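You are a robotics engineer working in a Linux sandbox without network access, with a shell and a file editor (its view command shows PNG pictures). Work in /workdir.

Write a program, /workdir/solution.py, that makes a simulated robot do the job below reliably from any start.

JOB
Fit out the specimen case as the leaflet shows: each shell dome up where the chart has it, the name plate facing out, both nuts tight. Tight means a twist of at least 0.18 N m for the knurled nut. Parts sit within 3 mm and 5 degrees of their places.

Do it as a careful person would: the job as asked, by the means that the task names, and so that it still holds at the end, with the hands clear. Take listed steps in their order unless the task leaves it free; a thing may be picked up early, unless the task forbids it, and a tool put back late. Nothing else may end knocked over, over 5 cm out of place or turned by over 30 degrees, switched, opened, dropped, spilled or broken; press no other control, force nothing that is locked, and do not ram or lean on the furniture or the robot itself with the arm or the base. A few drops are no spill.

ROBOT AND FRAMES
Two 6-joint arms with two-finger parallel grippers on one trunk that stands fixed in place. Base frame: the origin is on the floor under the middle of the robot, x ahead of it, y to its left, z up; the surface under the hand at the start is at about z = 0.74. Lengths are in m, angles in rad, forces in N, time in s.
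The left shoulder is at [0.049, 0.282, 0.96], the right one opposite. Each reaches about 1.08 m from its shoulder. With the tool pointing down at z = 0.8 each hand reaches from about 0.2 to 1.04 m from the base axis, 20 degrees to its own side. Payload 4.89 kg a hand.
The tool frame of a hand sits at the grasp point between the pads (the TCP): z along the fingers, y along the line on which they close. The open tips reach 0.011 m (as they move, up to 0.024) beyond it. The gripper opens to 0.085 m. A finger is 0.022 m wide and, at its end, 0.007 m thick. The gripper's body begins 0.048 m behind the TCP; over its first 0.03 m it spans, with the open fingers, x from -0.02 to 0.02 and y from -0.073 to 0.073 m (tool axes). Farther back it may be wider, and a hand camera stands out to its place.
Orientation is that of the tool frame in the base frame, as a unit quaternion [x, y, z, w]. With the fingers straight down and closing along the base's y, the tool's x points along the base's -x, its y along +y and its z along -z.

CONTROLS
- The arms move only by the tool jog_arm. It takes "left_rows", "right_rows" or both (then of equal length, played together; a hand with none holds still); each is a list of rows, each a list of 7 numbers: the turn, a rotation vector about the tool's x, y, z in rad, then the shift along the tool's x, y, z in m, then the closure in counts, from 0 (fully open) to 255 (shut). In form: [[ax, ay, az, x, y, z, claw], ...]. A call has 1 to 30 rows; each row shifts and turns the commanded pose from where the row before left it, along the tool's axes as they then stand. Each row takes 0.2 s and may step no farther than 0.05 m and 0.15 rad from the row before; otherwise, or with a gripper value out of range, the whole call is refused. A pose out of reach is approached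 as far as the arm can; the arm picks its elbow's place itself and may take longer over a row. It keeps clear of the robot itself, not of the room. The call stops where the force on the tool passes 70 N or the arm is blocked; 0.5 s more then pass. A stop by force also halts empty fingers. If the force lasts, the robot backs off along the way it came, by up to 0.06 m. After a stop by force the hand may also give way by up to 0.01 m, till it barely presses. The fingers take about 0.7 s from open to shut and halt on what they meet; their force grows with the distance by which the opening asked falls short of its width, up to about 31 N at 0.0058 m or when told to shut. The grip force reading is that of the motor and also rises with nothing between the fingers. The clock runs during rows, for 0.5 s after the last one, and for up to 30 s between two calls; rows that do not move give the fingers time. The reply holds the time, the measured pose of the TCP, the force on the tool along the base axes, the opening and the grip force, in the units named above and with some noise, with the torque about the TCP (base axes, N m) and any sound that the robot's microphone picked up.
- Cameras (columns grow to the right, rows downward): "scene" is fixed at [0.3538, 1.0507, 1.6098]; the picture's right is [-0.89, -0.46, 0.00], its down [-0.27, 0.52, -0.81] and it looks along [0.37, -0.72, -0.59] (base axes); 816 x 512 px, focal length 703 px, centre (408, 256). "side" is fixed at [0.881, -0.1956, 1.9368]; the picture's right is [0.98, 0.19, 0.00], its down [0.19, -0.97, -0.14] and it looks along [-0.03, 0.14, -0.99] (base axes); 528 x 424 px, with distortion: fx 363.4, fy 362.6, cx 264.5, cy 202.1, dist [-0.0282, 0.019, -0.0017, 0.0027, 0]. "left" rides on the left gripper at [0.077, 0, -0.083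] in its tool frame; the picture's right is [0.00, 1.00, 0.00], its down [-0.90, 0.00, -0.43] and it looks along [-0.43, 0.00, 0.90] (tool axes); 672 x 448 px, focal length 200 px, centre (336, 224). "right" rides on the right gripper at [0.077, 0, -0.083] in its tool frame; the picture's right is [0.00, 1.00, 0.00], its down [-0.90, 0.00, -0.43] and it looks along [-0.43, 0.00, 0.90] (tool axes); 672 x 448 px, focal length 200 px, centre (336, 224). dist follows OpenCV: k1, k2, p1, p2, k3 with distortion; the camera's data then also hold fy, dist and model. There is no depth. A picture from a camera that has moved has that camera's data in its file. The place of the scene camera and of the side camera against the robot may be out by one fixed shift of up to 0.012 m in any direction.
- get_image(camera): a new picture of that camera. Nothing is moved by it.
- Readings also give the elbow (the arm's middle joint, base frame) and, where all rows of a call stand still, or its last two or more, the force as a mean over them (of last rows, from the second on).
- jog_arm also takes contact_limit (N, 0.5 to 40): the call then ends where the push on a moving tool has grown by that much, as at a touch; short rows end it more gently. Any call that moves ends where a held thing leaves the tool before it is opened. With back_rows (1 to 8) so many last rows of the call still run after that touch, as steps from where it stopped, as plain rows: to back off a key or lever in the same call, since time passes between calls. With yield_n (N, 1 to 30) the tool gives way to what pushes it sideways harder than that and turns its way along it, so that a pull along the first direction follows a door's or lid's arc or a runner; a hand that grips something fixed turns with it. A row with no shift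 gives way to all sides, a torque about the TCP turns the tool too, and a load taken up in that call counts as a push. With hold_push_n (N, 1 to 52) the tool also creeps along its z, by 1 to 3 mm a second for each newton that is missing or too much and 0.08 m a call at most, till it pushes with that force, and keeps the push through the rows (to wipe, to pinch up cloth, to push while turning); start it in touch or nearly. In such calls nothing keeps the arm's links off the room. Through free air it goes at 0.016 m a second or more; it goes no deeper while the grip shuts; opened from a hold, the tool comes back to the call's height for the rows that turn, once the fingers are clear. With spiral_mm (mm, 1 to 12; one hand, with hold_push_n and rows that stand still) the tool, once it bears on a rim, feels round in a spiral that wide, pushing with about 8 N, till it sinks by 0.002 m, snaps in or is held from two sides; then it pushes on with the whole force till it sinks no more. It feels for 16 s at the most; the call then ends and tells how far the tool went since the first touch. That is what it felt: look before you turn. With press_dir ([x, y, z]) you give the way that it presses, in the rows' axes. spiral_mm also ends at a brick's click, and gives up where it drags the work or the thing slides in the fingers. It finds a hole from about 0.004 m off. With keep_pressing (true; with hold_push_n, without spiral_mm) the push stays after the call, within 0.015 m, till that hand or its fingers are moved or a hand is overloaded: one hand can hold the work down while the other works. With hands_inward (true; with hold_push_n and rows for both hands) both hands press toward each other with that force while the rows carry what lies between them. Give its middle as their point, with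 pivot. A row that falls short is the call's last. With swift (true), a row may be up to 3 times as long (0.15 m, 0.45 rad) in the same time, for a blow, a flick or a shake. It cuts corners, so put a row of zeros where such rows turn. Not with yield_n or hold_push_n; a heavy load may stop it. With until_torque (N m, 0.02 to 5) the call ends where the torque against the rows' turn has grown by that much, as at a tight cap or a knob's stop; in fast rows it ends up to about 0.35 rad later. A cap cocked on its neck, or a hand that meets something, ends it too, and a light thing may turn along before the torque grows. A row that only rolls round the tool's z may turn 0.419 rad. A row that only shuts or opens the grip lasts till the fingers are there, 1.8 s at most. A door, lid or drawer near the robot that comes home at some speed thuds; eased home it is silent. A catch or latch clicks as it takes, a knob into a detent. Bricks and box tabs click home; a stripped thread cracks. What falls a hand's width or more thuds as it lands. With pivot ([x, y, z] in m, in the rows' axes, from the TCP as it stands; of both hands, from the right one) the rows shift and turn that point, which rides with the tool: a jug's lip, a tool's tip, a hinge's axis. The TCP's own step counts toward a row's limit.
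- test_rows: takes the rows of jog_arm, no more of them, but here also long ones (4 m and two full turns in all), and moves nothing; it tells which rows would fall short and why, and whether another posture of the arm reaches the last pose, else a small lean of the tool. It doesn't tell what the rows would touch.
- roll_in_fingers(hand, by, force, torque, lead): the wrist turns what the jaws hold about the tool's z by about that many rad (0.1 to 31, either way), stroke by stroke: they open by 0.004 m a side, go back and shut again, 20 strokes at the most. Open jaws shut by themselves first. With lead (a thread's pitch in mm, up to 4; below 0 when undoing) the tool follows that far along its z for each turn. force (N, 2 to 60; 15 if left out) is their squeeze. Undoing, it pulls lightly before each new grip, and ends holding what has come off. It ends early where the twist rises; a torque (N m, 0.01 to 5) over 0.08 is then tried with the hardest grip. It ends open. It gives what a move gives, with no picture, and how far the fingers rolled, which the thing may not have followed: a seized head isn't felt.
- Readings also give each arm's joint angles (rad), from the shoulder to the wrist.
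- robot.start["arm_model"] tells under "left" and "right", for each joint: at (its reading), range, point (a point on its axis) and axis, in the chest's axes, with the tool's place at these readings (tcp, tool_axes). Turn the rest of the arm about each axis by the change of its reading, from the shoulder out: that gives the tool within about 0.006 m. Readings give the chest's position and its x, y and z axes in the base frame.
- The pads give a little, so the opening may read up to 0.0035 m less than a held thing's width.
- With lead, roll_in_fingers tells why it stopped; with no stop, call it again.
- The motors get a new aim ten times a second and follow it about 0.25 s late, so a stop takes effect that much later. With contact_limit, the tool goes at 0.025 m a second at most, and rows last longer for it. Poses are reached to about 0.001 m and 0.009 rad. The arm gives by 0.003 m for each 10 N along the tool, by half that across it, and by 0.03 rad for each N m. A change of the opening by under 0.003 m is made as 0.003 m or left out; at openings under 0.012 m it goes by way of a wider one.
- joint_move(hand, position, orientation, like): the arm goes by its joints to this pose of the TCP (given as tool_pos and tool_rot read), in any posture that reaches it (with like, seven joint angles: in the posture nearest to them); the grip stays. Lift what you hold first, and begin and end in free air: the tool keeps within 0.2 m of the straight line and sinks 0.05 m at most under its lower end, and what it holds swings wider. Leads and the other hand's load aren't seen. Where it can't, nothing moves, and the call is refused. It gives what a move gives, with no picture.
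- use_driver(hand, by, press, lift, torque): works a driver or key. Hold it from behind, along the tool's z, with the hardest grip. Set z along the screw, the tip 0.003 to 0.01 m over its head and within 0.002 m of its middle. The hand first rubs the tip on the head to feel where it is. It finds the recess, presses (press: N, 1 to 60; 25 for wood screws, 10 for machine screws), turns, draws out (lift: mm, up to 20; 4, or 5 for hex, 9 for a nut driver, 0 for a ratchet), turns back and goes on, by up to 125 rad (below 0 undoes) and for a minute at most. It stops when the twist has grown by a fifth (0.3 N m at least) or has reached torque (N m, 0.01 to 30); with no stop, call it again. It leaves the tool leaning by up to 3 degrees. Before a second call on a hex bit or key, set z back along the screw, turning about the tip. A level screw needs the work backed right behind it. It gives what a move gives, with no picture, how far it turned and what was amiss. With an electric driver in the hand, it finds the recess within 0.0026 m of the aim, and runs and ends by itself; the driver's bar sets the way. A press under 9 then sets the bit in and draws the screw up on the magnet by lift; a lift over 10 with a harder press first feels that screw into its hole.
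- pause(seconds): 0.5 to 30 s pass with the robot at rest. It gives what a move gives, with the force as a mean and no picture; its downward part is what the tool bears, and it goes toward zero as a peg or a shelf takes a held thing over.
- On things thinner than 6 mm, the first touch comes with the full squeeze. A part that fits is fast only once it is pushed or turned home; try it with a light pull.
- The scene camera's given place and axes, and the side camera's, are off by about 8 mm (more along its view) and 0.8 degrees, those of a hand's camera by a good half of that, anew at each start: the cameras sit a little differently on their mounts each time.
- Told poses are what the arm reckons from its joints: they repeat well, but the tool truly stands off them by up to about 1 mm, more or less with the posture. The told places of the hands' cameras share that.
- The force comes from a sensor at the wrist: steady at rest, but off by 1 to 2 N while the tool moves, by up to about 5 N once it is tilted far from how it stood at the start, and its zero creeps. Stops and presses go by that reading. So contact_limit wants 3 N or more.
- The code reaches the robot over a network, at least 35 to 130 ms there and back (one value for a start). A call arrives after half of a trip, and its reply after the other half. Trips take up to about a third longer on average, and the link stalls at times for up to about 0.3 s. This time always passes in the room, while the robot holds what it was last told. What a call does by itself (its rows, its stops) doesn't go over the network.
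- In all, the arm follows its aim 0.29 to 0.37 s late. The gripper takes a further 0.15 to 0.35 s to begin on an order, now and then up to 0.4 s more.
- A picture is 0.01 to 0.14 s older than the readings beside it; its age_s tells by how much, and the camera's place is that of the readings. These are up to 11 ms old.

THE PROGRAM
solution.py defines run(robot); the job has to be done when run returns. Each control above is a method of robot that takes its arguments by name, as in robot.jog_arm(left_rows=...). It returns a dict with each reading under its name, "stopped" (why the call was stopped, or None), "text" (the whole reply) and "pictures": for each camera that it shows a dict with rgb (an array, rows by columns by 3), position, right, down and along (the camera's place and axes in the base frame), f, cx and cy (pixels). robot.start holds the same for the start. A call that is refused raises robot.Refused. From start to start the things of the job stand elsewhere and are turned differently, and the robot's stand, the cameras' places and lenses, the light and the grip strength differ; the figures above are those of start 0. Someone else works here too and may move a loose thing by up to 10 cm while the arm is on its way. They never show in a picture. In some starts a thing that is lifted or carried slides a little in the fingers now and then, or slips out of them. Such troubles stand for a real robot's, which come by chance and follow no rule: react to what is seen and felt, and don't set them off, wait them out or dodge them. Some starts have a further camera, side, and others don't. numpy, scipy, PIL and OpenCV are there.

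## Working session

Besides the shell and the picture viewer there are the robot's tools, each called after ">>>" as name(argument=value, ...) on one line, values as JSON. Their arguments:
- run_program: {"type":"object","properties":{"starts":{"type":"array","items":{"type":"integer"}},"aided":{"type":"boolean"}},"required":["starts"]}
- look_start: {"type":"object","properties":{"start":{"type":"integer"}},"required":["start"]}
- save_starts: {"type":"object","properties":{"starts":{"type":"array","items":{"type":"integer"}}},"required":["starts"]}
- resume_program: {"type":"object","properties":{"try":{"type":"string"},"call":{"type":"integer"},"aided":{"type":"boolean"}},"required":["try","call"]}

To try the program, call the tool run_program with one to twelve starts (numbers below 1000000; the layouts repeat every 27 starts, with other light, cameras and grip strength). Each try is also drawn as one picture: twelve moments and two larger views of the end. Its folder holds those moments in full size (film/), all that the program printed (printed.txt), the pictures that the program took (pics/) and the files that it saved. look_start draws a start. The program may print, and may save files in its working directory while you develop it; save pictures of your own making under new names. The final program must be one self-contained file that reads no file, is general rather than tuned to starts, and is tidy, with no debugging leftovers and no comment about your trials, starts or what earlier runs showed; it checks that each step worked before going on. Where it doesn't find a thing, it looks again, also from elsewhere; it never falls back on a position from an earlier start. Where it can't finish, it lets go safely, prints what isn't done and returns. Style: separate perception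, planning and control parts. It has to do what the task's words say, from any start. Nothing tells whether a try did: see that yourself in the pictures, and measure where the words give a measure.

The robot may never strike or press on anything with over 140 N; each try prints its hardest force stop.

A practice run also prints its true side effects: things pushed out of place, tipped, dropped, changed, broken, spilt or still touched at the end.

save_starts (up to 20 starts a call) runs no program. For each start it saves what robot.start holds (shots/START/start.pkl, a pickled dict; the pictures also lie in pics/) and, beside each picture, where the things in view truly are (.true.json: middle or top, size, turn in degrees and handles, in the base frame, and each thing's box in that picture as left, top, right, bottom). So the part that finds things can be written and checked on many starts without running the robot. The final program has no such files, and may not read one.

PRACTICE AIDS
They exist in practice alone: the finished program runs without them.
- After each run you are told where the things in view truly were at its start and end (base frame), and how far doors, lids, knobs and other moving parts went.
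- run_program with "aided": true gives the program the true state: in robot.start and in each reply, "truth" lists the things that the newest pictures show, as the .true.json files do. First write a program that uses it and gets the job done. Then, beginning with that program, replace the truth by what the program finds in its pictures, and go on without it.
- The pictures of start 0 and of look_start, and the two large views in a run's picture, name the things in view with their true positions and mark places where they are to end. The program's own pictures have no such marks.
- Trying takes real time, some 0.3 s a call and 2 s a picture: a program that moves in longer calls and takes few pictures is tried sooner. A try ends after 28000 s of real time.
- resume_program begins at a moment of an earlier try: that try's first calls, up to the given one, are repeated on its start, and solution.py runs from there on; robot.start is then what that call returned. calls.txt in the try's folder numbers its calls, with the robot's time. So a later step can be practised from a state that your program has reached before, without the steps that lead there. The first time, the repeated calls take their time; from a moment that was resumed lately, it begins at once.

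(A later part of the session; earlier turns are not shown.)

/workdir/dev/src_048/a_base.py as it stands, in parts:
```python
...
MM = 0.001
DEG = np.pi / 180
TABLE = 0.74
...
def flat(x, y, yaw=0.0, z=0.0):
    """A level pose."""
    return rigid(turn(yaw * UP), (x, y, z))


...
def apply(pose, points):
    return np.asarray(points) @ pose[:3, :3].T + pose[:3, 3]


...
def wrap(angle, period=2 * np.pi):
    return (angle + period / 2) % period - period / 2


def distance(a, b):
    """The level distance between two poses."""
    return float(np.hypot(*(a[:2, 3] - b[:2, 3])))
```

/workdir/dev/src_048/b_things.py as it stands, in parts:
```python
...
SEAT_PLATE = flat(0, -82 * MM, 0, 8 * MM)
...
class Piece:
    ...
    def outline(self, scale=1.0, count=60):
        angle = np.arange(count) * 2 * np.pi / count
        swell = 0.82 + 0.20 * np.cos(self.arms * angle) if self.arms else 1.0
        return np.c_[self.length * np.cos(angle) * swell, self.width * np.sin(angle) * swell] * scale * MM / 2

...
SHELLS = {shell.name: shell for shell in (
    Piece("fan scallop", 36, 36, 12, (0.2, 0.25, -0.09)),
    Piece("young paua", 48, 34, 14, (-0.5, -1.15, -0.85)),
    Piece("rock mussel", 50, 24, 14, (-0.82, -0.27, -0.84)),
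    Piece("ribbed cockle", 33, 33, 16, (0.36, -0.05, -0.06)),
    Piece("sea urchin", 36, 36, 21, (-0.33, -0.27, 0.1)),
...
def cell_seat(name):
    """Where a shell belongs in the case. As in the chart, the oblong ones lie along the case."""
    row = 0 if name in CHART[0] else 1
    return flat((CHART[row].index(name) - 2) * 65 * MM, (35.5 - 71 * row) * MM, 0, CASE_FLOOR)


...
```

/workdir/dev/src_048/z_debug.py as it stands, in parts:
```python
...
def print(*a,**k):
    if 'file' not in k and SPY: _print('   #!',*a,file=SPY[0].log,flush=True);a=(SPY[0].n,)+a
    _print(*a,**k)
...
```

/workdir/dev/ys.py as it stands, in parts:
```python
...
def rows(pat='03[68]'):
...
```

>>> run_program(starts=[284,285,286,287,288,289,290,291,292,293,294,295])

```text
start 284: the program ran to its end; ended at 1448 s after 568 calls; force stops 0; side effects: none; picture: runs/048_start284/film.png
truly, at the start (base frame, m): specimen case middle [0.929, -0.063, 0.767], turned -91.0 degrees; long divider middle [0.85, -0.332, 0.761], turned -9.0 degrees; short divider middle [0.953, -0.454, 0.761], turned -99.0 degrees; short divider middle [0.912, -0.448, 0.761], turned -99.0 degrees; short divider middle [0.87, -0.441, 0.761], turned -99.0 degrees; short divider middle [0.829, -0.435, 0.761], turned -99.0 degrees; name plate middle [0.765, -0.426, 0.762], turned -99.0 degrees; fan scallop middle [0.993, 0.184, 0.746], turned -82.0 degrees; young paua middle [0.735, 0.24, 0.747], turned -175.0 degrees; rock mussel middle [0.753, 0.304, 0.747], turned -23.0 degrees; ribbed cockle middle [0.965, 0.355, 0.748], turned 55.0 degrees; sea urchin middle [0.781, 0.365, 0.75], turned -123.0 degrees; spotted cowrie middle [0.935, 0.256, 0.75], turned -53.0 degrees; turban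 snail middle [0.691, 0.154, 0.752], turned -160.0 degrees; violet snail middle [0.668, 0.305, 0.75], turned 167.0 degrees; cushion star middle [0.879, 0.458, 0.746], turned 58.0 degrees
truly, at the end (base frame, m): specimen case middle [0.925, -0.061, 0.767], turned -103.0 degrees; long divider middle [0.928, -0.062, 0.761], turned 77.0 degrees; short divider middle [0.906, -0.156, 0.761], turned -13.0 degrees; short divider middle [0.921, -0.093, 0.761], turned -13.0 degrees; short divider middle [0.936, -0.03, 0.761], turned -13.0 degrees; short divider middle [0.95, 0.034, 0.761], turned -13.0 degrees; name plate middle [0.849, -0.044, 0.762], turned -103.0 degrees; fan scallop middle [0.993, 0.057, 0.754], turned -46.0 degrees; young paua middle [0.978, -0.007, 0.755], turned -103.0 degrees; rock mussel middle [0.963, -0.07, 0.755], turned -102.0 degrees; ribbed cockle middle [0.95, -0.133, 0.756], turned 91.0 degrees; sea urchin middle [0.934, -0.195, 0.758], turned -87.0 degrees; spotted cowrie middle [0.923, 0.072, 0.757], turned -102.0 degrees; turban snail middle [0.909, 0.011, 0.76], turned -124.0 degrees; violet snail middle [0.893, -0.054, 0.758], turned -157.0 degrees; cushion star middle [0.88, -0.116, 0.754], turned 90.0 degrees
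long divider: the right hand was stopped in row 24 (right hand): the held thing left the tool; the commanded pose is now the measured one
placing the wedge clam: the left hand was stopped in row 15 (left hand): the held thing left the tool; the commanded pose is now the measured one
placing the young paua: the left hand was stopped in row 6 (left hand): the held thing left the tool; the commanded pose is now the measured one
The case is fitted out.

start 285: the program ran to its end; ended at 1480 s after 545 calls; force stops 0; side effects: none; picture: runs/048_start285/film.png
truly, at the start (base frame, m): specimen case middle [0.909, -0.149, 0.767], turned -90.0 degrees; long divider middle [0.839, -0.454, 0.761], turned 16.0 degrees; short divider middle [0.983, -0.521, 0.761], turned -74.0 degrees; short divider middle [0.943, -0.533, 0.761], turned -74.0 degrees; short divider middle [0.903, -0.545, 0.761], turned -74.0 degrees; short divider middle [0.863, -0.557, 0.761], turned -74.0 degrees; name plate middle [0.801, -0.575, 0.762], turned -74.0 degrees; fan scallop middle [0.896, 0.257, 0.746], turned -79.0 degrees; young paua middle [0.748, 0.218, 0.747], turned 76.0 degrees; rock mussel middle [0.965, 0.264, 0.747], turned 97.0 degrees; ribbed cockle middle [0.815, 0.38, 0.748], turned 56.0 degrees; sea urchin middle [0.954, 0.143, 0.75], turned -148.0 degrees; spotted cowrie middle [0.956, 0.363, 0.75], turned 40.0 degrees; turban snail middle [1.027, 0.368, 0.752], turned -102.0 degrees; violet snail middle [0.855, 0.083, 0.75], turned 20.0 degrees; cushion star middle [0.672, 0.117, 0.746], turned -122.0 degrees
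truly, at the end (base frame, m): specimen case middle [0.909, -0.15, 0.767], turned -90.0 degrees; long divider middle [0.913, -0.15, 0.761], turned 90.0 degrees; short divider middle [0.912, -0.247, 0.761], turned 0.0 degrees; short divider middle [0.912, -0.182, 0.761], turned 0.0 degrees; short divider middle [0.913, -0.118, 0.761], turned 0.0 degrees; short divider middle [0.913, -0.053, 0.761], turned 0.0 degrees; name plate middle [0.831, -0.15, 0.762], turned -90.0 degrees; fan scallop middle [0.95, -0.021, 0.754], turned -128.0 degrees; young paua middle [0.949, -0.086, 0.755], turned 90.0 degrees; rock mussel middle [0.948, -0.15, 0.755], turned 88.0 degrees; ribbed cockle middle [0.949, -0.216, 0.756], turned 7.0 degrees; sea urchin middle [0.947, -0.281, 0.758], turned 158.0 degrees; spotted cowrie middle [0.879, -0.021, 0.757], turned 91.0 degrees; turban snail middle [0.88, -0.085, 0.76], turned -158.0 degrees; violet snail middle [0.878, -0.15, 0.758], turned -30.0 degrees; cushion star middle [0.877, -0.217, 0.754], turned -77.0 degrees
placing the rock mussel: the fingers met something behind the rock mussel
placing the rock mussel: the left hand missed its grip
The case is fitted out.

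start 286: the program ran to its end; ended at 1422 s after 514 calls; force stops 0; side effects: none; picture: runs/048_start286/film.png
truly, at the start (base frame, m): specimen case middle [0.927, -0.065, 0.767], turned -95.0 degrees; long divider middle [0.82, -0.337, 0.761], turned 2.0 degrees; short divider middle [0.944, -0.437, 0.761], turned -88.0 degrees; short divider middle [0.902, -0.439, 0.761], turned -88.0 degrees; short divider middle [0.86, -0.44, 0.761], turned -88.0 degrees; short divider middle [0.818, -0.442, 0.761], turned -88.0 degrees; name plate middle [0.754, -0.444, 0.762], turned -88.0 degrees; fan scallop middle [0.701, 0.142, 0.746], turned -103.0 degrees; young paua middle [0.862, 0.237, 0.747], turned -32.0 degrees; rock mussel middle [0.703, 0.263, 0.747], turned 54.0 degrees; ribbed cockle middle [0.657, 0.201, 0.748], turned 177.0 degrees; sea urchin middle [0.672, 0.334, 0.75], turned 19.0 degrees; spotted cowrie middle [0.64, 0.273, 0.75], turned 110.0 degrees; turban snail middle [0.619, 0.124, 0.752], turned -162.0 degrees; violet snail middle [0.801, 0.377, 0.75], turned 56.0 degrees; cushion star middle [0.786, 0.258, 0.746], turned -81.0 degrees
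truly, at the end (base frame, m): specimen case middle [0.926, -0.064, 0.767], turned -96.0 degrees; long divider middle [0.93, -0.065, 0.761], turned 84.0 degrees; short divider middle [0.919, -0.162, 0.761], turned -6.0 degrees; short divider middle [0.926, -0.097, 0.761], turned -6.0 degrees; short divider middle [0.934, -0.032, 0.761], turned -6.0 degrees; short divider middle [0.941, 0.032, 0.761], turned -6.0 degrees; name plate middle [0.848, -0.056, 0.762], turned -96.0 degrees; fan scallop middle [0.979, 0.061, 0.754], turned -60.0 degrees; young paua middle [0.972, -0.005, 0.755], turned -95.0 degrees; rock mussel middle [0.965, -0.069, 0.755], turned 84.0 degrees; ribbed cockle middle [0.956, -0.132, 0.756], turned -140.0 degrees; sea urchin middle [0.951, -0.196, 0.758], turned 62.0 degrees; spotted cowrie middle [0.909, 0.068, 0.757], turned 84.0 degrees; turban snail middle [0.902, 0.003, 0.76], turned -119.0 degrees; violet snail middle [0.895, -0.061, 0.758], turned 98.0 degrees; cushion star middle [0.889, -0.127, 0.754], turned -47.0 degrees
case: the right hand was stopped in row 14 (right hand): the held thing left the tool; the commanded pose is now the measured one
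short divider 1: the right hand was stopped in row 9 (right hand): the held thing left the tool; the commanded pose is now the measured one
placing the spotted cowrie: the left hand was stopped in row 16 (left hand): the held thing left the tool; the commanded pose is now the measured one
The case is fitted out.

start 287: the program ran to its end; ended at 1362 s after 491 calls; force stops 0; side effects: none; picture: runs/048_start287/film.png
truly, at the start (base frame, m): specimen case middle [0.932, -0.119, 0.767], turned -90.0 degrees; long divider middle [0.83, -0.361, 0.761], turned -9.0 degrees; short divider middle [0.932, -0.484, 0.761], turned -99.0 degrees; short divider middle [0.89, -0.477, 0.761], turned -99.0 degrees; short divider middle [0.849, -0.47, 0.761], turned -99.0 degrees; short divider middle [0.807, -0.463, 0.761], turned -99.0 degrees; name plate middle [0.744, -0.453, 0.762], turned -99.0 degrees; fan scallop middle [0.68, 0.153, 0.746], turned -100.0 degrees; young paua middle [0.788, 0.146, 0.747], turned 135.0 degrees; rock mussel middle [0.861, 0.29, 0.747], turned -57.0 degrees; ribbed cockle middle [0.815, 0.374, 0.748], turned -87.0 degrees; sea urchin middle [0.959, 0.426, 0.75], turned -27.0 degrees; spotted cowrie middle [0.981, 0.314, 0.75], turned -80.0 degrees; turban snail middle [0.761, 0.211, 0.752], turned -100.0 degrees; violet snail middle [0.667, 0.253, 0.75], turned -25.0 degrees; cushion star middle [0.933, 0.192, 0.746], turned 103.0 degrees
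truly, at the end (base frame, m): specimen case middle [0.933, -0.12, 0.767], turned -90.0 degrees; long divider middle [0.937, -0.119, 0.761], turned 90.0 degrees; short divider middle [0.937, -0.217, 0.761], turned 0.0 degrees; short divider middle [0.936, -0.152, 0.761], turned 0.0 degrees; short divider middle [0.936, -0.087, 0.761], turned 0.0 degrees; short divider middle [0.936, -0.022, 0.761], turned 0.0 degrees; name plate middle [0.854, -0.12, 0.762], turned -90.0 degrees; fan scallop middle [0.972, 0.01, 0.754], turned -52.0 degrees; young paua middle [0.972, -0.055, 0.755], turned 90.0 degrees; rock mussel middle [0.972, -0.121, 0.755], turned -89.0 degrees; ribbed cockle middle [0.972, -0.185, 0.756], turned -38.0 degrees; sea urchin middle [0.972, -0.25, 0.758], turned 22.0 degrees; spotted cowrie middle [0.9, 0.009, 0.757], turned -90.0 degrees; turban snail middle [0.901, -0.054, 0.76], turned -125.0 degrees; violet snail middle [0.901, -0.12, 0.758], turned 25.0 degrees; cushion star middle [0.899, -0.184, 0.754], turned 139.0 degrees
The case is fitted out.

start 288: the program ran to its end; ended at 1359 s after 498 calls; force stops 0; side effects: none; picture: runs/048_start288/film.png
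truly, at the start (base frame, m): specimen case middle [0.914, -0.042, 0.767], turned -84.0 degrees; long divider middle [0.831, -0.283, 0.761], turned -8.0 degrees; short divider middle [0.937, -0.403, 0.761], turned -98.0 degrees; short divider middle [0.895, -0.397, 0.761], turned -98.0 degrees; short divider middle [0.853, -0.392, 0.761], turned -98.0 degrees; short divider middle [0.812, -0.386, 0.761], turned -98.0 degrees; name plate middle [0.748, -0.378, 0.762], turned -98.0 degrees; fan scallop middle [0.766, 0.354, 0.746], turned -164.0 degrees; young paua middle [0.951, 0.43, 0.747], turned 112.0 degrees; rock mussel middle [0.771, 0.27, 0.747], turned 81.0 degrees; ribbed cockle middle [0.87, 0.23, 0.748], turned 81.0 degrees; sea urchin middle [0.653, 0.208, 0.75], turned 150.0 degrees; spotted cowrie middle [0.742, 0.182, 0.75], turned 12.0 degrees; turban snail middle [0.646, 0.451, 0.752], turned 130.0 degrees; violet snail middle [0.872, 0.358, 0.75], turned -79.0 degrees; cushion star middle [0.978, 0.24, 0.746], turned -99.0 degrees
truly, at the end (base frame, m): specimen case middle [0.913, -0.042, 0.767], turned -83.0 degrees; long divider middle [0.917, -0.041, 0.761], turned 97.0 degrees; short divider middle [0.928, -0.138, 0.761], turned 7.0 degrees; short divider middle [0.92, -0.073, 0.761], turned 7.0 degrees; short divider middle [0.913, -0.009, 0.761], turned 7.0 degrees; short divider middle [0.905, 0.056, 0.761], turned 7.0 degrees; name plate middle [0.835, -0.051, 0.762], turned -83.0 degrees; fan scallop middle [0.935, 0.091, 0.754], turned 153.0 degrees; young paua middle [0.944, 0.028, 0.755], turned 95.0 degrees; rock mussel middle [0.952, -0.037, 0.755], turned 96.0 degrees; ribbed cockle middle [0.96, -0.102, 0.756], turned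 39.0 degrees; sea urchin middle [0.967, -0.166, 0.758], turned 107.0 degrees; spotted cowrie middle [0.866, 0.083, 0.757], turned 98.0 degrees; turban snail middle [0.874, 0.019, 0.76], turned 87.0 degrees; violet snail middle [0.883, -0.046, 0.758], turned -134.0 degrees; cushion star middle [0.891, -0.11, 0.754], turned -35.0 degrees
placing the violet snail: the left hand was stopped in row 10 (left hand): the held thing left the tool; the commanded pose is now the measured one
The case is fitted out.

start 289: the program ran to its end; ended at 1324 s after 490 calls; force stops 0; side effects: none; picture: runs/048_start289/film.png
truly, at the start (base frame, m): specimen case middle [0.936, -0.078, 0.767], turned -89.0 degrees; long divider middle [0.808, -0.339, 0.761], turned -10.0 degrees; short divider middle [0.909, -0.462, 0.761], turned -100.0 degrees; short divider middle [0.868, -0.455, 0.761], turned -100.0 degrees; short divider middle [0.826, -0.448, 0.761], turned -100.0 degrees; short divider middle [0.785, -0.441, 0.761], turned -100.0 degrees; name plate middle [0.722, -0.43, 0.762], turned -100.0 degrees; fan scallop middle [0.834, 0.335, 0.746], turned 107.0 degrees; young paua middle [0.831, 0.183, 0.747], turned -56.0 degrees; rock mussel middle [0.671, 0.214, 0.747], turned 148.0 degrees; ribbed cockle middle [0.969, 0.267, 0.748], turned -96.0 degrees; sea urchin middle [0.922, 0.171, 0.75], turned -70.0 degrees; spotted cowrie middle [0.683, 0.14, 0.75], turned -89.0 degrees; turban snail middle [0.657, 0.282, 0.752], turned -120.0 degrees; violet snail middle [0.736, 0.208, 0.75], turned 160.0 degrees; cushion star middle [0.833, 0.27, 0.746], turned 23.0 degrees
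truly, at the end (base frame, m): specimen case middle [0.936, -0.078, 0.767], turned -88.0 degrees; long divider middle [0.939, -0.079, 0.761], turned 92.0 degrees; short divider middle [0.942, -0.176, 0.761], turned 2.0 degrees; short divider middle [0.94, -0.111, 0.761], turned 1.0 degrees; short divider middle [0.938, -0.046, 0.761], turned 2.0 degrees; short divider middle [0.937, 0.019, 0.761], turned 2.0 degrees; name plate middle [0.858, -0.081, 0.762], turned -88.0 degrees; fan scallop middle [0.971, 0.054, 0.754], turned 157.0 degrees; young paua middle [0.972, -0.014, 0.755], turned -88.0 degrees; rock mussel middle [0.976, -0.077, 0.755], turned 92.0 degrees; ribbed cockle middle [0.978, -0.143, 0.756], turned -45.0 degrees; sea urchin middle [0.979, -0.207, 0.758], turned -19.0 degrees; spotted cowrie middle [0.9, 0.05, 0.757], turned -89.0 degrees; turban snail middle [0.903, -0.015, 0.76], turned -131.0 degrees; violet snail middle [0.905, -0.08, 0.758], turned -149.0 degrees; cushion star middle [0.908, -0.143, 0.754], turned 32.0 degrees
The case is fitted out.

start 290: the program ran to its end; ended at 1404 s after 537 calls; force stops 0; side effects: none; picture: runs/048_start290/film.png
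truly, at the start (base frame, m): specimen case middle [0.914, -0.041, 0.767], turned -86.0 degrees; long divider middle [0.832, -0.27, 0.761], turned -2.0 degrees; short divider middle [0.949, -0.379, 0.761], turned -92.0 degrees; short divider middle [0.907, -0.377, 0.761], turned -92.0 degrees; short divider middle [0.865, -0.376, 0.761], turned -92.0 degrees; short divider middle [0.823, -0.375, 0.761], turned -92.0 degrees; name plate middle [0.759, -0.373, 0.762], turned -92.0 degrees; fan scallop middle [0.942, 0.215, 0.746], turned -131.0 degrees; young paua middle [0.769, 0.256, 0.747], turned 2.0 degrees; rock mussel middle [1.071, 0.461, 0.747], turned 57.0 degrees; ribbed cockle middle [0.7, 0.315, 0.748], turned -10.0 degrees; sea urchin middle [0.684, 0.42, 0.75], turned 178.0 degrees; spotted cowrie middle [0.781, 0.18, 0.75], turned -85.0 degrees; turban snail middle [0.713, 0.201, 0.752], turned -3.0 degrees; violet snail middle [0.658, 0.253, 0.75], turned 58.0 degrees; cushion star middle [0.639, 0.353, 0.746], turned 20.0 degrees
truly, at the end (base frame, m): specimen case middle [0.913, -0.041, 0.767], turned -87.0 degrees; long divider middle [0.916, -0.041, 0.761], turned -86.0 degrees; short divider middle [0.922, -0.138, 0.761], turned 3.0 degrees; short divider middle [0.918, -0.073, 0.761], turned 4.0 degrees; short divider middle [0.914, -0.008, 0.761], turned 3.0 degrees; short divider middle [0.91, 0.057, 0.761], turned 3.0 degrees; name plate middle [0.835, -0.046, 0.762], turned -87.0 degrees; fan scallop middle [0.945, 0.09, 0.754], turned -78.0 degrees; young paua middle [0.948, 0.026, 0.755], turned 95.0 degrees; rock mussel middle [0.953, -0.04, 0.755], turned 94.0 degrees; ribbed cockle middle [0.956, -0.104, 0.756], turned 43.0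 degrees; sea urchin middle [0.96, -0.169, 0.758], turned -130.0 degrees; spotted cowrie middle [0.874, 0.086, 0.757], turned -87.0 degrees; turban snail middle [0.877, 0.021, 0.76], turned 14.0 degrees; violet snail middle [0.881, -0.044, 0.758], turned 110.0 degrees; cushion star middle [0.885, -0.106, 0.754], turned 71.0 degrees
long divider: a divider didn't go down into its slots
placing the wedge clam: the left hand missed its grip
placing the spotted cowrie: the left hand was stopped in row 18 (left hand): the held thing left the tool; the commanded pose is now the measured one
The case is fitted out.

start 291: the program ran to its end; ended at 1474 s after 532 calls; force stops 0; side effects: none; picture: runs/048_start291/film.png
truly, at the start (base frame, m): specimen case middle [0.911, -0.058, 0.767], turned -95.0 degrees; long divider middle [0.83, -0.341, 0.761], turned -3.0 degrees; short divider middle [0.945, -0.451, 0.761], turned -93.0 degrees; short divider middle [0.903, -0.449, 0.761], turned -93.0 degrees; short divider middle [0.861, -0.447, 0.761], turned -93.0 degrees; short divider middle [0.819, -0.445, 0.761], turned -93.0 degrees; name plate middle [0.755, -0.442, 0.762], turned -93.0 degrees; fan scallop middle [0.64, 0.356, 0.746], turned -120.0 degrees; young paua middle [0.936, 0.419, 0.747], turned 163.0 degrees; rock mussel middle [0.961, 0.186, 0.747], turned -59.0 degrees; ribbed cockle middle [0.984, 0.329, 0.748], turned -173.0 degrees; sea urchin middle [0.902, 0.188, 0.75], turned 89.0 degrees; spotted cowrie middle [0.705, 0.221, 0.75], turned 52.0 degrees; turban snail middle [0.849, 0.243, 0.752], turned -71.0 degrees; violet snail middle [0.884, 0.338, 0.75], turned -127.0 degrees; cushion star middle [0.737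, 0.3, 0.746], turned 145.0 degrees
truly, at the end (base frame, m): specimen case middle [0.911, -0.058, 0.767], turned -97.0 degrees; long divider middle [0.914, -0.058, 0.761], turned 83.0 degrees; short divider middle [0.902, -0.155, 0.761], turned -7.0 degrees; short divider middle [0.91, -0.09, 0.761], turned -7.0 degrees; short divider middle [0.918, -0.026, 0.761], turned -7.0 degrees; short divider middle [0.926, 0.039, 0.761], turned -7.0 degrees; name plate middle [0.833, -0.048, 0.762], turned -97.0 degrees; fan scallop middle [0.965, 0.067, 0.754], turned -172.0 degrees; young paua middle [0.958, 0.003, 0.755], turned 82.0 degrees; rock mussel middle [0.95, -0.062, 0.755], turned -97.0 degrees; ribbed cockle middle [0.941, -0.127, 0.756], turned 138.0 degrees; sea urchin middle [0.935, -0.193, 0.758], turned 32.0 degrees; spotted cowrie middle [0.896, 0.075, 0.757], turned 82.0 degrees; turban snail middle [0.888, 0.01, 0.76], turned -127.0 degrees; violet snail middle [0.88, -0.054, 0.758], turned 177.0 degrees; cushion star middle [0.871, -0.117, 0.754], turned 106.0 degrees
short divider 4: the right hand was stopped in row 15 (right hand): the held thing left the tool; the commanded pose is now the measured one
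short divider 4: the right hand was stopped in row 4 (right hand): the held thing left the tool; the commanded pose is now the measured one
The case is fitted out.

start 292: the program ran to its end; ended at 1501 s after 545 calls; force stops 0; side effects: none; picture: runs/048_start292/film.png
truly, at the start (base frame, m): specimen case middle [0.912, -0.004, 0.767], turned -95.0 degrees; long divider middle [0.838, -0.292, 0.761], turned -5.0 degrees; short divider middle [0.948, -0.408, 0.761], turned -95.0 degrees; short divider middle [0.907, -0.404, 0.761], turned -95.0 degrees; short divider middle [0.865, -0.4, 0.761], turned -95.0 degrees; short divider middle [0.823, -0.396, 0.761], turned -95.0 degrees; name plate middle [0.759, -0.391, 0.762], turned -95.0 degrees; fan scallop middle [0.944, 0.456, 0.746], turned -71.0 degrees; young paua middle [0.706, 0.182, 0.747], turned -22.0 degrees; rock mussel middle [0.693, 0.305, 0.747], turned -24.0 degrees; ribbed cockle middle [0.993, 0.264, 0.748], turned 180.0 degrees; sea urchin middle [0.787, 0.24, 0.75], turned 70.0 degrees; spotted cowrie middle [0.791, 0.323, 0.75], turned 16.0 degrees; turban snail middle [0.617, 0.255, 0.752], turned -2.0 degrees; violet snail middle [1.054, 0.274, 0.75], turned -147.0 degrees; cushion star middle [0.742, 0.477, 0.746], turned -84.0 degrees
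truly, at the end (base frame, m): specimen case middle [0.911, -0.003, 0.767], turned -95.0 degrees; long divider middle [0.915, -0.003, 0.761], turned 85.0 degrees; short divider middle [0.906, -0.1, 0.761], turned -5.0 degrees; short divider middle [0.912, -0.036, 0.761], turned -5.0 degrees; short divider middle [0.918, 0.029, 0.761], turned -5.0 degrees; short divider middle [0.924, 0.094, 0.761], turned -5.0 degrees; name plate middle [0.833, 0.004, 0.762], turned -95.0 degrees; fan scallop middle [0.962, 0.121, 0.754], turned -125.0 degrees; young paua middle [0.956, 0.058, 0.755], turned -95.0 degrees; rock mussel middle [0.95, -0.007, 0.755], turned -95.0 degrees; ribbed cockle middle [0.944, -0.073, 0.756], turned 136.0 degrees; sea urchin middle [0.937, -0.138, 0.758], turned 34.0 degrees; spotted cowrie middle [0.891, 0.129, 0.757], turned 85.0 degrees; turban snail middle [0.885, 0.065, 0.76], turned -56.0 degrees; violet snail middle [0.88, -0.001, 0.758], turned 165.0 degrees; cushion star middle [0.874, -0.066, 0.754], turned -47.0 degrees
case: the right hand lost what it held
placing the young paua: the left hand was stopped in row 8 (left hand): the held thing left the tool; the commanded pose is now the measured one
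placing the young paua: the fingers met something beside the young paua
The case is fitted out.

start 293: the program ran to its end; ended at 1316 s after 486 calls; force stops 0; side effects: none; picture: runs/048_start293/film.png
truly, at the start (base frame, m): specimen case middle [0.919, -0.053, 0.767], turned -94.0 degrees; long divider middle [0.822, -0.298, 0.761], turned 2.0 degrees; short divider middle [0.946, -0.397, 0.761], turned -88.0 degrees; short divider middle [0.904, -0.399, 0.761], turned -88.0 degrees; short divider middle [0.862, -0.401, 0.761], turned -88.0 degrees; short divider middle [0.82, -0.403, 0.761], turned -88.0 degrees; name plate middle [0.756, -0.406, 0.762], turned -88.0 degrees; fan scallop middle [0.839, 0.464, 0.746], turned 69.0 degrees; young paua middle [0.645, 0.182, 0.747], turned -54.0 degrees; rock mussel middle [0.964, 0.313, 0.747], turned -81.0 degrees; ribbed cockle middle [0.715, 0.375, 0.748], turned 67.0 degrees; sea urchin middle [0.765, 0.24, 0.75], turned 1.0 degrees; spotted cowrie middle [0.92, 0.371, 0.75], turned -89.0 degrees; turban snail middle [0.649, 0.269, 0.752], turned -19.0 degrees; violet snail middle [0.898, 0.214, 0.75], turned 154.0 degrees; cushion star middle [0.961, 0.199, 0.746], turned 100.0 degrees
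truly, at the end (base frame, m): specimen case middle [0.918, -0.055, 0.767], turned -94.0 degrees; long divider middle [0.922, -0.055, 0.761], turned 86.0 degrees; short divider middle [0.915, -0.153, 0.761], turned -4.0 degrees; short divider middle [0.919, -0.088, 0.761], turned -4.0 degrees; short divider middle [0.924, -0.023, 0.761], turned -4.0 degrees; short divider middle [0.929, 0.042, 0.761], turned -4.0 degrees; name plate middle [0.84, -0.049, 0.762], turned -94.0 degrees; fan scallop middle [0.967, 0.072, 0.754], turned 114.0 degrees; young paua middle [0.961, 0.007, 0.755], turned -94.0 degrees; rock mussel middle [0.958, -0.057, 0.755], turned -92.0 degrees; ribbed cockle middle [0.953, -0.123, 0.756], turned 112.0 degrees; sea urchin middle [0.949, -0.188, 0.758], turned 47.0 degrees; spotted cowrie middle [0.896, 0.076, 0.757], turned -94.0 degrees; turban snail middle [0.891, 0.011, 0.76], turned 25.0 degrees; violet snail middle [0.888, -0.053, 0.758], turned -161.0 degrees; cushion star middle [0.88, -0.117, 0.754], turned 135.0 degrees
The case is fitted out.

start 294: the program ran to its end; ended at 1340 s after 494 calls; force stops 0; side effects: none; picture: runs/048_start294/film.png
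truly, at the start (base frame, m): specimen case middle [0.905, -0.06, 0.767], turned -90.0 degrees; long divider middle [0.786, -0.292, 0.761], turned 6.0 degrees; short divider middle [0.917, -0.384, 0.761], turned -84.0 degrees; short divider middle [0.875, -0.389, 0.761], turned -84.0 degrees; short divider middle [0.833, -0.393, 0.761], turned -84.0 degrees; short divider middle [0.792, -0.397, 0.761], turned -84.0 degrees; name plate middle [0.728, -0.404, 0.762], turned -84.0 degrees; fan scallop middle [0.991, 0.266, 0.746], turned -112.0 degrees; young paua middle [1.006, 0.191, 0.747], turned 115.0 degrees; rock mussel middle [0.815, 0.431, 0.747], turned 164.0 degrees; ribbed cockle middle [0.939, 0.336, 0.748], turned -132.0 degrees; sea urchin middle [0.785, 0.373, 0.75], turned 94.0 degrees; spotted cowrie middle [0.787, 0.307, 0.75], turned 144.0 degrees; turban snail middle [0.805, 0.193, 0.752], turned 123.0 degrees; violet snail middle [0.909, 0.175, 0.75], turned -6.0 degrees; cushion star middle [0.621, 0.204, 0.746], turned 90.0 degrees
truly, at the end (base frame, m): specimen case middle [0.904, -0.059, 0.767], turned -90.0 degrees; long divider middle [0.908, -0.059, 0.761], turned 90.0 degrees; short divider middle [0.908, -0.157, 0.761], turned 0.0 degrees; short divider middle [0.907, -0.092, 0.761], turned 0.0 degrees; short divider middle [0.908, -0.027, 0.761], turned 0.0 degrees; short divider middle [0.907, 0.038, 0.761], turned 0.0 degrees; name plate middle [0.826, -0.06, 0.762], turned -90.0 degrees; fan scallop middle [0.942, 0.072, 0.754], turned -70.0 degrees; young paua middle [0.943, 0.007, 0.755], turned 88.0 degrees; rock mussel middle [0.943, -0.059, 0.755], turned 90.0 degrees; ribbed cockle middle [0.944, -0.124, 0.756], turned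 -83.0 degrees; sea urchin middle [0.945, -0.188, 0.758], turned 143.0 degrees; spotted cowrie middle [0.872, 0.07, 0.757], turned 92.0 degrees; turban snail middle [0.872, 0.006, 0.76], turned 173.0 degrees; violet snail middle [0.873, -0.058, 0.758], turned 43.0 degrees; cushion star middle [0.87, -0.123, 0.754], turned 139.0 degrees
placing the spotted cowrie: the left hand was stopped in row 5 (left hand): the held thing left the tool; the commanded pose is now the measured one
The case is fitted out.

start 295: the program ran to its end; ended at 1280 s after 488 calls; force stops 0; side effects: none; picture: runs/048_start295/film.png
truly, at the start (base frame, m): specimen case middle [0.936, 0.055, 0.767], turned -91.0 degrees; long divider middle [0.81, -0.18, 0.761], turned 0.0 degrees; short divider middle [0.93, -0.285, 0.761], turned -90.0 degrees; short divider middle [0.888, -0.285, 0.761], turned -90.0 degrees; short divider middle [0.846, -0.285, 0.761], turned -90.0 degrees; short divider middle [0.804, -0.285, 0.761], turned -90.0 degrees; name plate middle [0.74, -0.286, 0.762], turned -90.0 degrees; fan scallop middle [0.627, 0.358, 0.746], turned 28.0 degrees; young paua middle [0.888, 0.526, 0.747], turned 13.0 degrees; rock mussel middle [0.777, 0.439, 0.747], turned 81.0 degrees; ribbed cockle middle [0.7, 0.391, 0.748], turned 83.0 degrees; sea urchin middle [0.754, 0.338, 0.75], turned -177.0 degrees; spotted cowrie middle [0.778, 0.275, 0.75], turned 34.0 degrees; turban snail middle [0.988, 0.478, 0.752], turned 26.0 degrees; violet snail middle [0.933, 0.404, 0.75], turned -129.0 degrees; cushion star middle [0.856, 0.287, 0.746], turned 24.0 degrees
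truly, at the end (base frame, m): specimen case middle [0.937, 0.054, 0.767], turned -91.0 degrees; long divider middle [0.94, 0.055, 0.761], turned 89.0 degrees; short divider middle [0.939, -0.043, 0.761], turned -1.0 degrees; short divider middle [0.94, 0.022, 0.761], turned -1.0 degrees; short divider middle [0.941, 0.087, 0.761], turned -1.0 degrees; short divider middle [0.942, 0.152, 0.761], turned -1.0 degrees; name plate middle [0.858, 0.056, 0.762], turned -91.0 degrees; fan scallop middle [0.978, 0.185, 0.754], turned 76.0 degrees; young paua middle [0.977, 0.12, 0.755], turned 89.0 degrees; rock mussel middle [0.977, 0.053, 0.755], turned 89.0 degrees; ribbed cockle middle [0.976, -0.012, 0.756], turned 32.0 degrees; sea urchin middle [0.975, -0.076, 0.758], turned -129.0 degrees; spotted cowrie middle [0.908, 0.185, 0.757], turned 89.0 degrees; turban snail middle [0.907, 0.121, 0.76], turned 67.0 degrees; violet snail middle [0.907, 0.055, 0.758], turned -81.0 degrees; cushion star middle [0.905, -0.008, 0.754], turned 66.0 degrees
The case is fitted out.
```

```bash
cd /workdir/dev; ls ../runs/048_start284 ../runs/048_start284/film; cat > chk48.py <<'E'
from off import *
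# order: long, 4 shorts, plate, scallop, paua, mussel, cockle, urchin, cowrie, turban, violet, star  (x y z yaw, mm/deg); first entry case yaw
D={284:"-103|928 -62 761 77|906 -156 761 -13|921 -93 761 -13|936 -30 761 -13|950 34 761 -13|849 -44 762 -103|993 57 754 -46|978 -7 755 -103|963 -70 755 -102|950 -133 756 91|934 -195 758 -87|923 72 757 -102|909 11 760 -124|893 -54 758 -157|880 -116 754 90",
285:"-90|913 -150 761 90|912 -247 761 0|912 -182 761 0|913 -118 761 0|913 -53 761 0|831 -150 762 -90|950 -21 754 -128|949 -86 755 90|948 -150 755 88|949 -216 756 7|947 -281 758 158|879 -21 757 91|880 -85 760 -158|878 -150 758 -30|877 -217 754 -77",
286:"-96|930 -65 761 84|919 -162 761 -6|926 -97 761 -6|934 -32 761 -6|941 32 761 -6|848 -56 762 -96|979 61 754 -60|972 -5 755 -95|965 -69 755 84|956 -132 756 -140|951 -196 758 62|909 68 757 84|902 3 760 -119|895 -61 758 98|889 -127 754 -47",
287:"-90|937 -119 761 90|937 -217 761 0|936 -152 761 0|936 -87 761 0|936 -22 761 0|854 -120 762 -90|972 10 754 -52|972 -55 755 90|972 -121 755 -89|972 -185 756 -38|972 -250 758 22|900 9 757 -90|901 -54 760 -125|901 -120 758 25|899 -184 754 139",
288:"-83|917 -41 761 97|928 -138 761 7|920 -73 761 7|913 -9 761 7|905 56 761 7|835 -51 762 -83|935 91 754 153|944 28 755 95|952 -37 755 96|960 -102 756 39|967 -166 758 107|866 83 757 98|874 19 760 87|883 -46 758 -134|891 -110 754 -35",
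289:"-88|939 -79 761 92|942 -176 761 2|940 -111 761 1|938 -46 761 2|937 19 761 2|858 -81 762 -88|971 54 754 157|972 -14 755 -88|976 -77 755 92|978 -143 756 -45|979 -207 758 -19|900 50 757 -89|903 -15 760 -131|905 -80 758 -149|908 -143 754 32",
290:"-87|916 -41 761 -86|922 -138 761 3|918 -73 761 4|914 -8 761 3|910 57 761 3|835 -46 762 -87|945 90 754 -78|948 26 755 95|953 -40 755 94|956 -104 756 43|960 -169 758 -130|874 86 757 -87|877 21 760 14|881 -44 758 110|885 -106 754 71",
291:"-97|914 -58 761 83|902 -155 761 -7|910 -90 761 -7|918 -26 761 -7|926 39 761 -7|833 -48 762 -97|965 67 754 -172|958 3 755 82|950 -62 755 -97|941 -127 756 138|935 -193 758 32|896 75 757 82|888 10 760 -127|880 -54 758 177|871 -117 754 106",
292:"-95|915 -3 761 85|906 -100 761 -5|912 -36 761 -5|918 29 761 -5|924 94 761 -5|833 4 762 -95|962 121 754 -125|956 58 755 -95|950 -7 755 -95|944 -73 756 136|937 -138 758 34|891 129 757 85|885 65 760 -56|880 -1 758 165|874 -66 754 -47",
293:"-94|922 -55 761 86|915 -153 761 -4|919 -88 761 -4|924 -23 761 -4|929 42 761 -4|840 -49 762 -94|967 72 754 114|961 7 755 -94|958 -57 755 -92|953 -123 756 112|949 -188 758 47|896 76 757 -94|891 11 760 25|888 -53 758 -161|880 -117 754 135",
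294:"-90|908 -59 761 90|908 -157 761 0|907 -92 761 0|908 -27 761 0|907 38 761 0|826 -60 762 -90|942 72 754 -70|943 7 755 88|943 -59 755 90|944 -124 756 -83|945 -188 758 143|872 70 757 92|872 6 760 173|873 -58 758 43|870 -123 754 139",
295:"-91|940 55 761 89|939 -43 761 -1|940 22 761 -1|941 87 761 -1|942 152 761 -1|858 56 762 -91|978 185 754 76|977 120 755 89|977 53 755 89|976 -12 756 32|975 -76 758 -129|908 185 757 89|907 121 760 67|907 55 758 -81|905 -8 754 66"}
def check(D):
  for s,t in D.items():
    cy,*rows=t.split('|');rows=np.array([r.split() for r in rows],float);cy=float(cy)*DEG
    mid=rows[:5,:2].mean(0);d=rows[4,:2]-rows[1,:2]+(rows[3,:2]-rows[2,:2])/3;yaw=cy+wrap(np.arctan2(d[1],d[0])-cy,np.pi)
    C=flat(*mid*MM,yaw,TABLE);o=[]
    for name,r in zip(['plate']+list(SHELLS),rows[5:]):
        seat=SEAT_PLATE if name=='plate' else cell_seat(name);P=flat(*r[:2]*MM,r[3]*DEG)
        if name=='cushion star': 
            sh=SHELLS[name];pts=apply(flat(0,0,0),np.c_[sh.outline(1,200),np.zeros(200)])[:,:2];hub=P@flat(*-(pts.min(0)+pts.max(0))/2)
            o.append('star %.1f/hub %.1f'%(distance(P,C@seat)/MM,distance(hub,C@seat)/MM));continue
        a=wrap(r[3]*DEG-yaw,2*np.pi if name=='plate' else np.pi)/DEG
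        o.append('%s %.1f'%(name.split()[-1][:4],distance(P,C@seat)/MM)+(' %+.0f°'%a if name=='plate' or SHELLS[name].oblong else ''))
    print(s,' | '.join(o))
if __name__=='__main__': check(D)
E
python3 chk48.py
```

```text
../runs/048_start284:
calls.txt
film
film.png
pics
printed.txt
solution.py

../runs/048_start284/film:
00_0s.png
01_41s.png
02_87s.png
03_148s.png
04_235s.png
05_328s.png
06_454s.png
07_628s.png
08_818s.png
09_1010s.png
10_1233s.png
11_1448s.png
284 plat 1.3 +0° | scal 0.8 | paua 1.0 +0° | muss 0.6 +1° | cock 1.9 | urch 1.2 | cowr 1.3 +1° | snai 1.3 | snai 0.9 | star 1.3/hub 1.5
285 plat 0.6 +0° | scal 1.3 | paua 0.9 +0° | muss 0.2 -2° | cock 1.5 | urch 0.8 | cowr 1.6 +1° | snai 2.5 | snai 0.9 | star 2.2/hub 0.6
286 plat 0.7 +1° | scal 1.2 | paua 1.0 +2° | muss 0.3 +1° | cock 2.4 | urch 2.1 | cowr 0.6 +1° | snai 0.8 | snai 0.4 | star 2.3/hub 0.7
287 plat 0.5 -0° | scal 1.0 | paua 0.9 -0° | muss 1.8 +1° | cock 0.8 | urch 0.9 | cowr 1.5 -0° | snai 0.7 | snai 0.4 | star 2.3/hub 1.1
288 plat 0.4 +0° | scal 2.1 | paua 0.4 -2° | muss 0.2 -1° | cock 0.8 | urch 0.1 | cowr 1.0 +1° | snai 0.5 | snai 1.9 | star 2.1/hub 1.0
289 plat 0.8 +1° | scal 1.7 | paua 1.6 +1° | muss 1.5 +1° | cock 1.7 | urch 1.1 | cowr 0.5 -0° | snai 1.1 | snai 1.4 | star 3.0/hub 1.3
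290 plat 0.9 -1° | scal 2.0 | paua 0.7 +1° | muss 2.2 +0° | cock 0.9 | urch 1.0 | cowr 1.7 -1° | snai 1.2 | snai 1.3 | star 1.7/hub 0.1
291 plat 0.4 +0° | scal 0.4 | paua 1.2 -1° | muss 0.9 +0° | cock 0.3 | urch 2.4 | cowr 1.3 -1° | snai 1.5 | snai 1.3 | star 1.2/hub 0.8
292 plat 0.5 +0° | scal 2.0 | paua 0.4 +0° | muss 0.6 +0° | cock 1.8 | urch 2.5 | cowr 0.8 +0° | snai 0.7 | snai 1.1 | star 1.4/hub 0.8
293 plat 0.5 +0° | scal 0.5 | paua 0.9 +0° | muss 1.2 +2° | cock 0.5 | urch 1.2 | cowr 0.9 +0° | snai 1.0 | snai 1.6 | star 1.8/hub 0.7
294 plat 0.5 -0° | scal 1.5 | paua 1.3 -2° | muss 0.3 -0° | cock 0.8 | urch 2.0 | cowr 0.6 +2° | snai 0.5 | snai 1.8 | star 2.8/hub 1.1
295 plat 0.4 -0° | scal 1.0 | paua 1.0 -0° | muss 1.5 -0° | cock 1.5 | urch 1.1 | cowr 1.1 -0° | snai 1.4 | snai 2.1 | star 2.1/hub 0.5
```

```bash
cd /workdir/dev; python3 - <<'E'
import cv2,glob,numpy as np
im=cv2.imread('../runs/048_start284/film.png');print(im.shape)
for f in sorted(glob.glob('../runs/048_start284/film/*')): print(f,cv2.imread(f).shape)
E
ls ../runs/048_start284/pics | tail -8
```

```text
(1000, 1280, 3)
../runs/048_start284/film/00_0s.png (400, 640, 3)
../runs/048_start284/film/01_41s.png (400, 640, 3)
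../runs/048_start284/film/02_87s.png (400, 640, 3)
../runs/048_start284/film/03_148s.png (400, 640, 3)
../runs/048_start284/film/04_235s.png (400, 640, 3)
../runs/048_start284/film/05_328s.png (400, 640, 3)
../runs/048_start284/film/06_454s.png (400, 640, 3)
../runs/048_start284/film/07_628s.png (400, 640, 3)
../runs/048_start284/film/08_818s.png (400, 640, 3)
../runs/048_start284/film/09_1010s.png (400, 640, 3)
../runs/048_start284/film/10_1233s.png (400, 640, 3)
../runs/048_start284/film/11_1448s.png (400, 640, 3)
577_right.json
577_right.png
594_right.json
594_right.png
601_right.json
601_right.png
618_right.json
618_right.png
```

View /workdir/runs/048_start284/film.png

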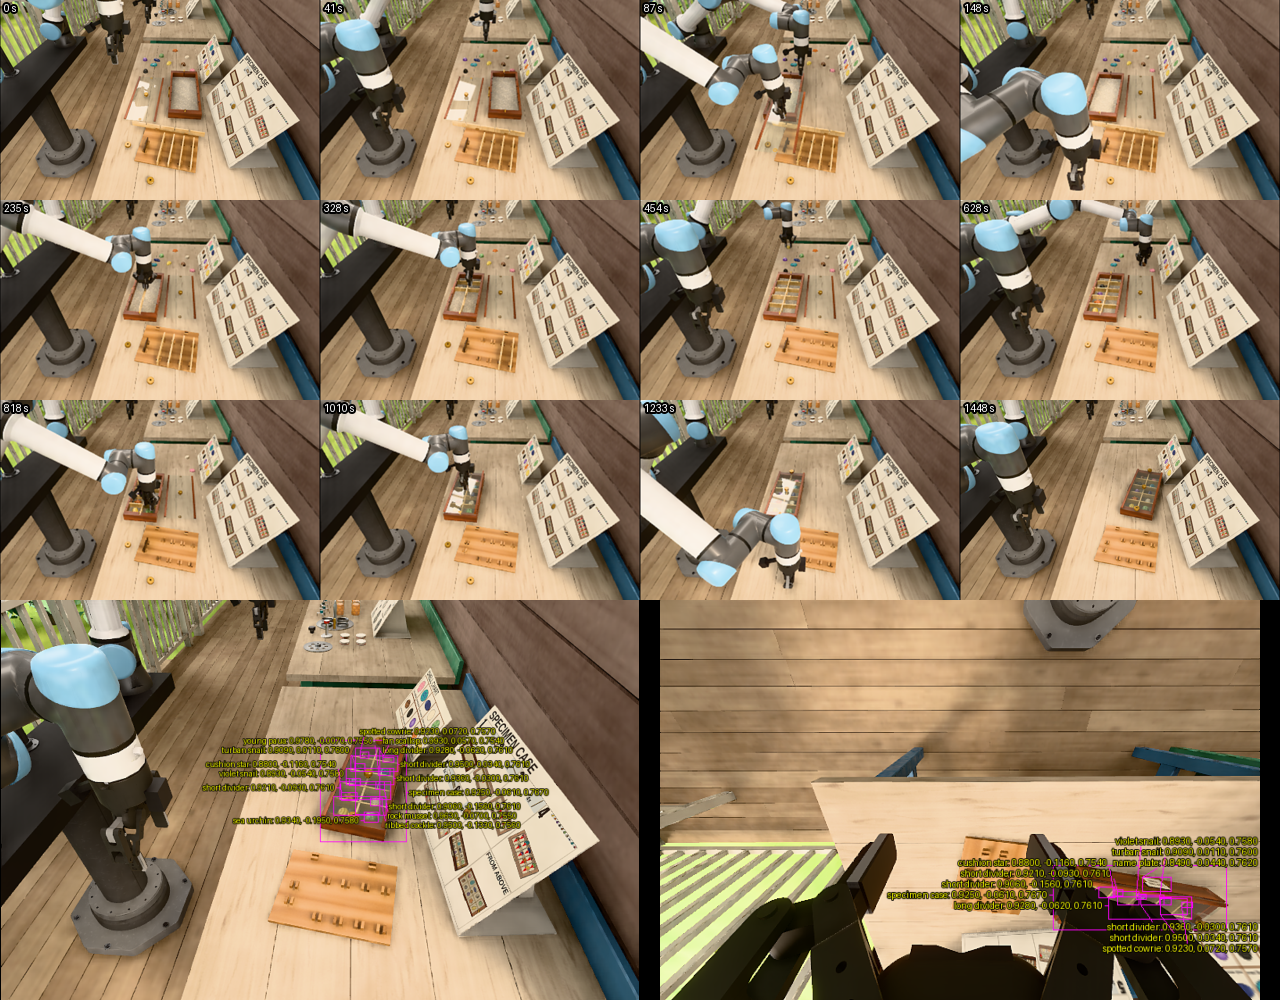

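```bash
cd /workdir/dev; cat > lastpics.py <<'E'
import cv2,glob,numpy as np,sys
ims=[]
for r in sorted(glob.glob(f'../runs/{sys.argv[1]}_start*')):
    f=sorted(glob.glob(r+'/pics/*.png'),key=lambda f:int(f.split('/')[-1].split('_')[0]))[-1]
    im=cv2.imread(f)[::-1,::-1][95:345,50:622];im=np.ascontiguousarray(cv2.resize(im,None,fx=1.1,fy=1.1,interpolation=cv2.INTER_CUBIC))
    cv2.putText(im,r[-3:],(4,20),0,.7,(0,255,255),2);ims.append(im)
while len(ims)%3: ims.append(ims[0]*0)
cv2.imwrite('/workdir/v/a.png',np.vstack([np.hstack(ims[i:i+3]) for i in range(0,len(ims),3)]))
E
python3 lastpics.py 048
```

```text
(no output)
```

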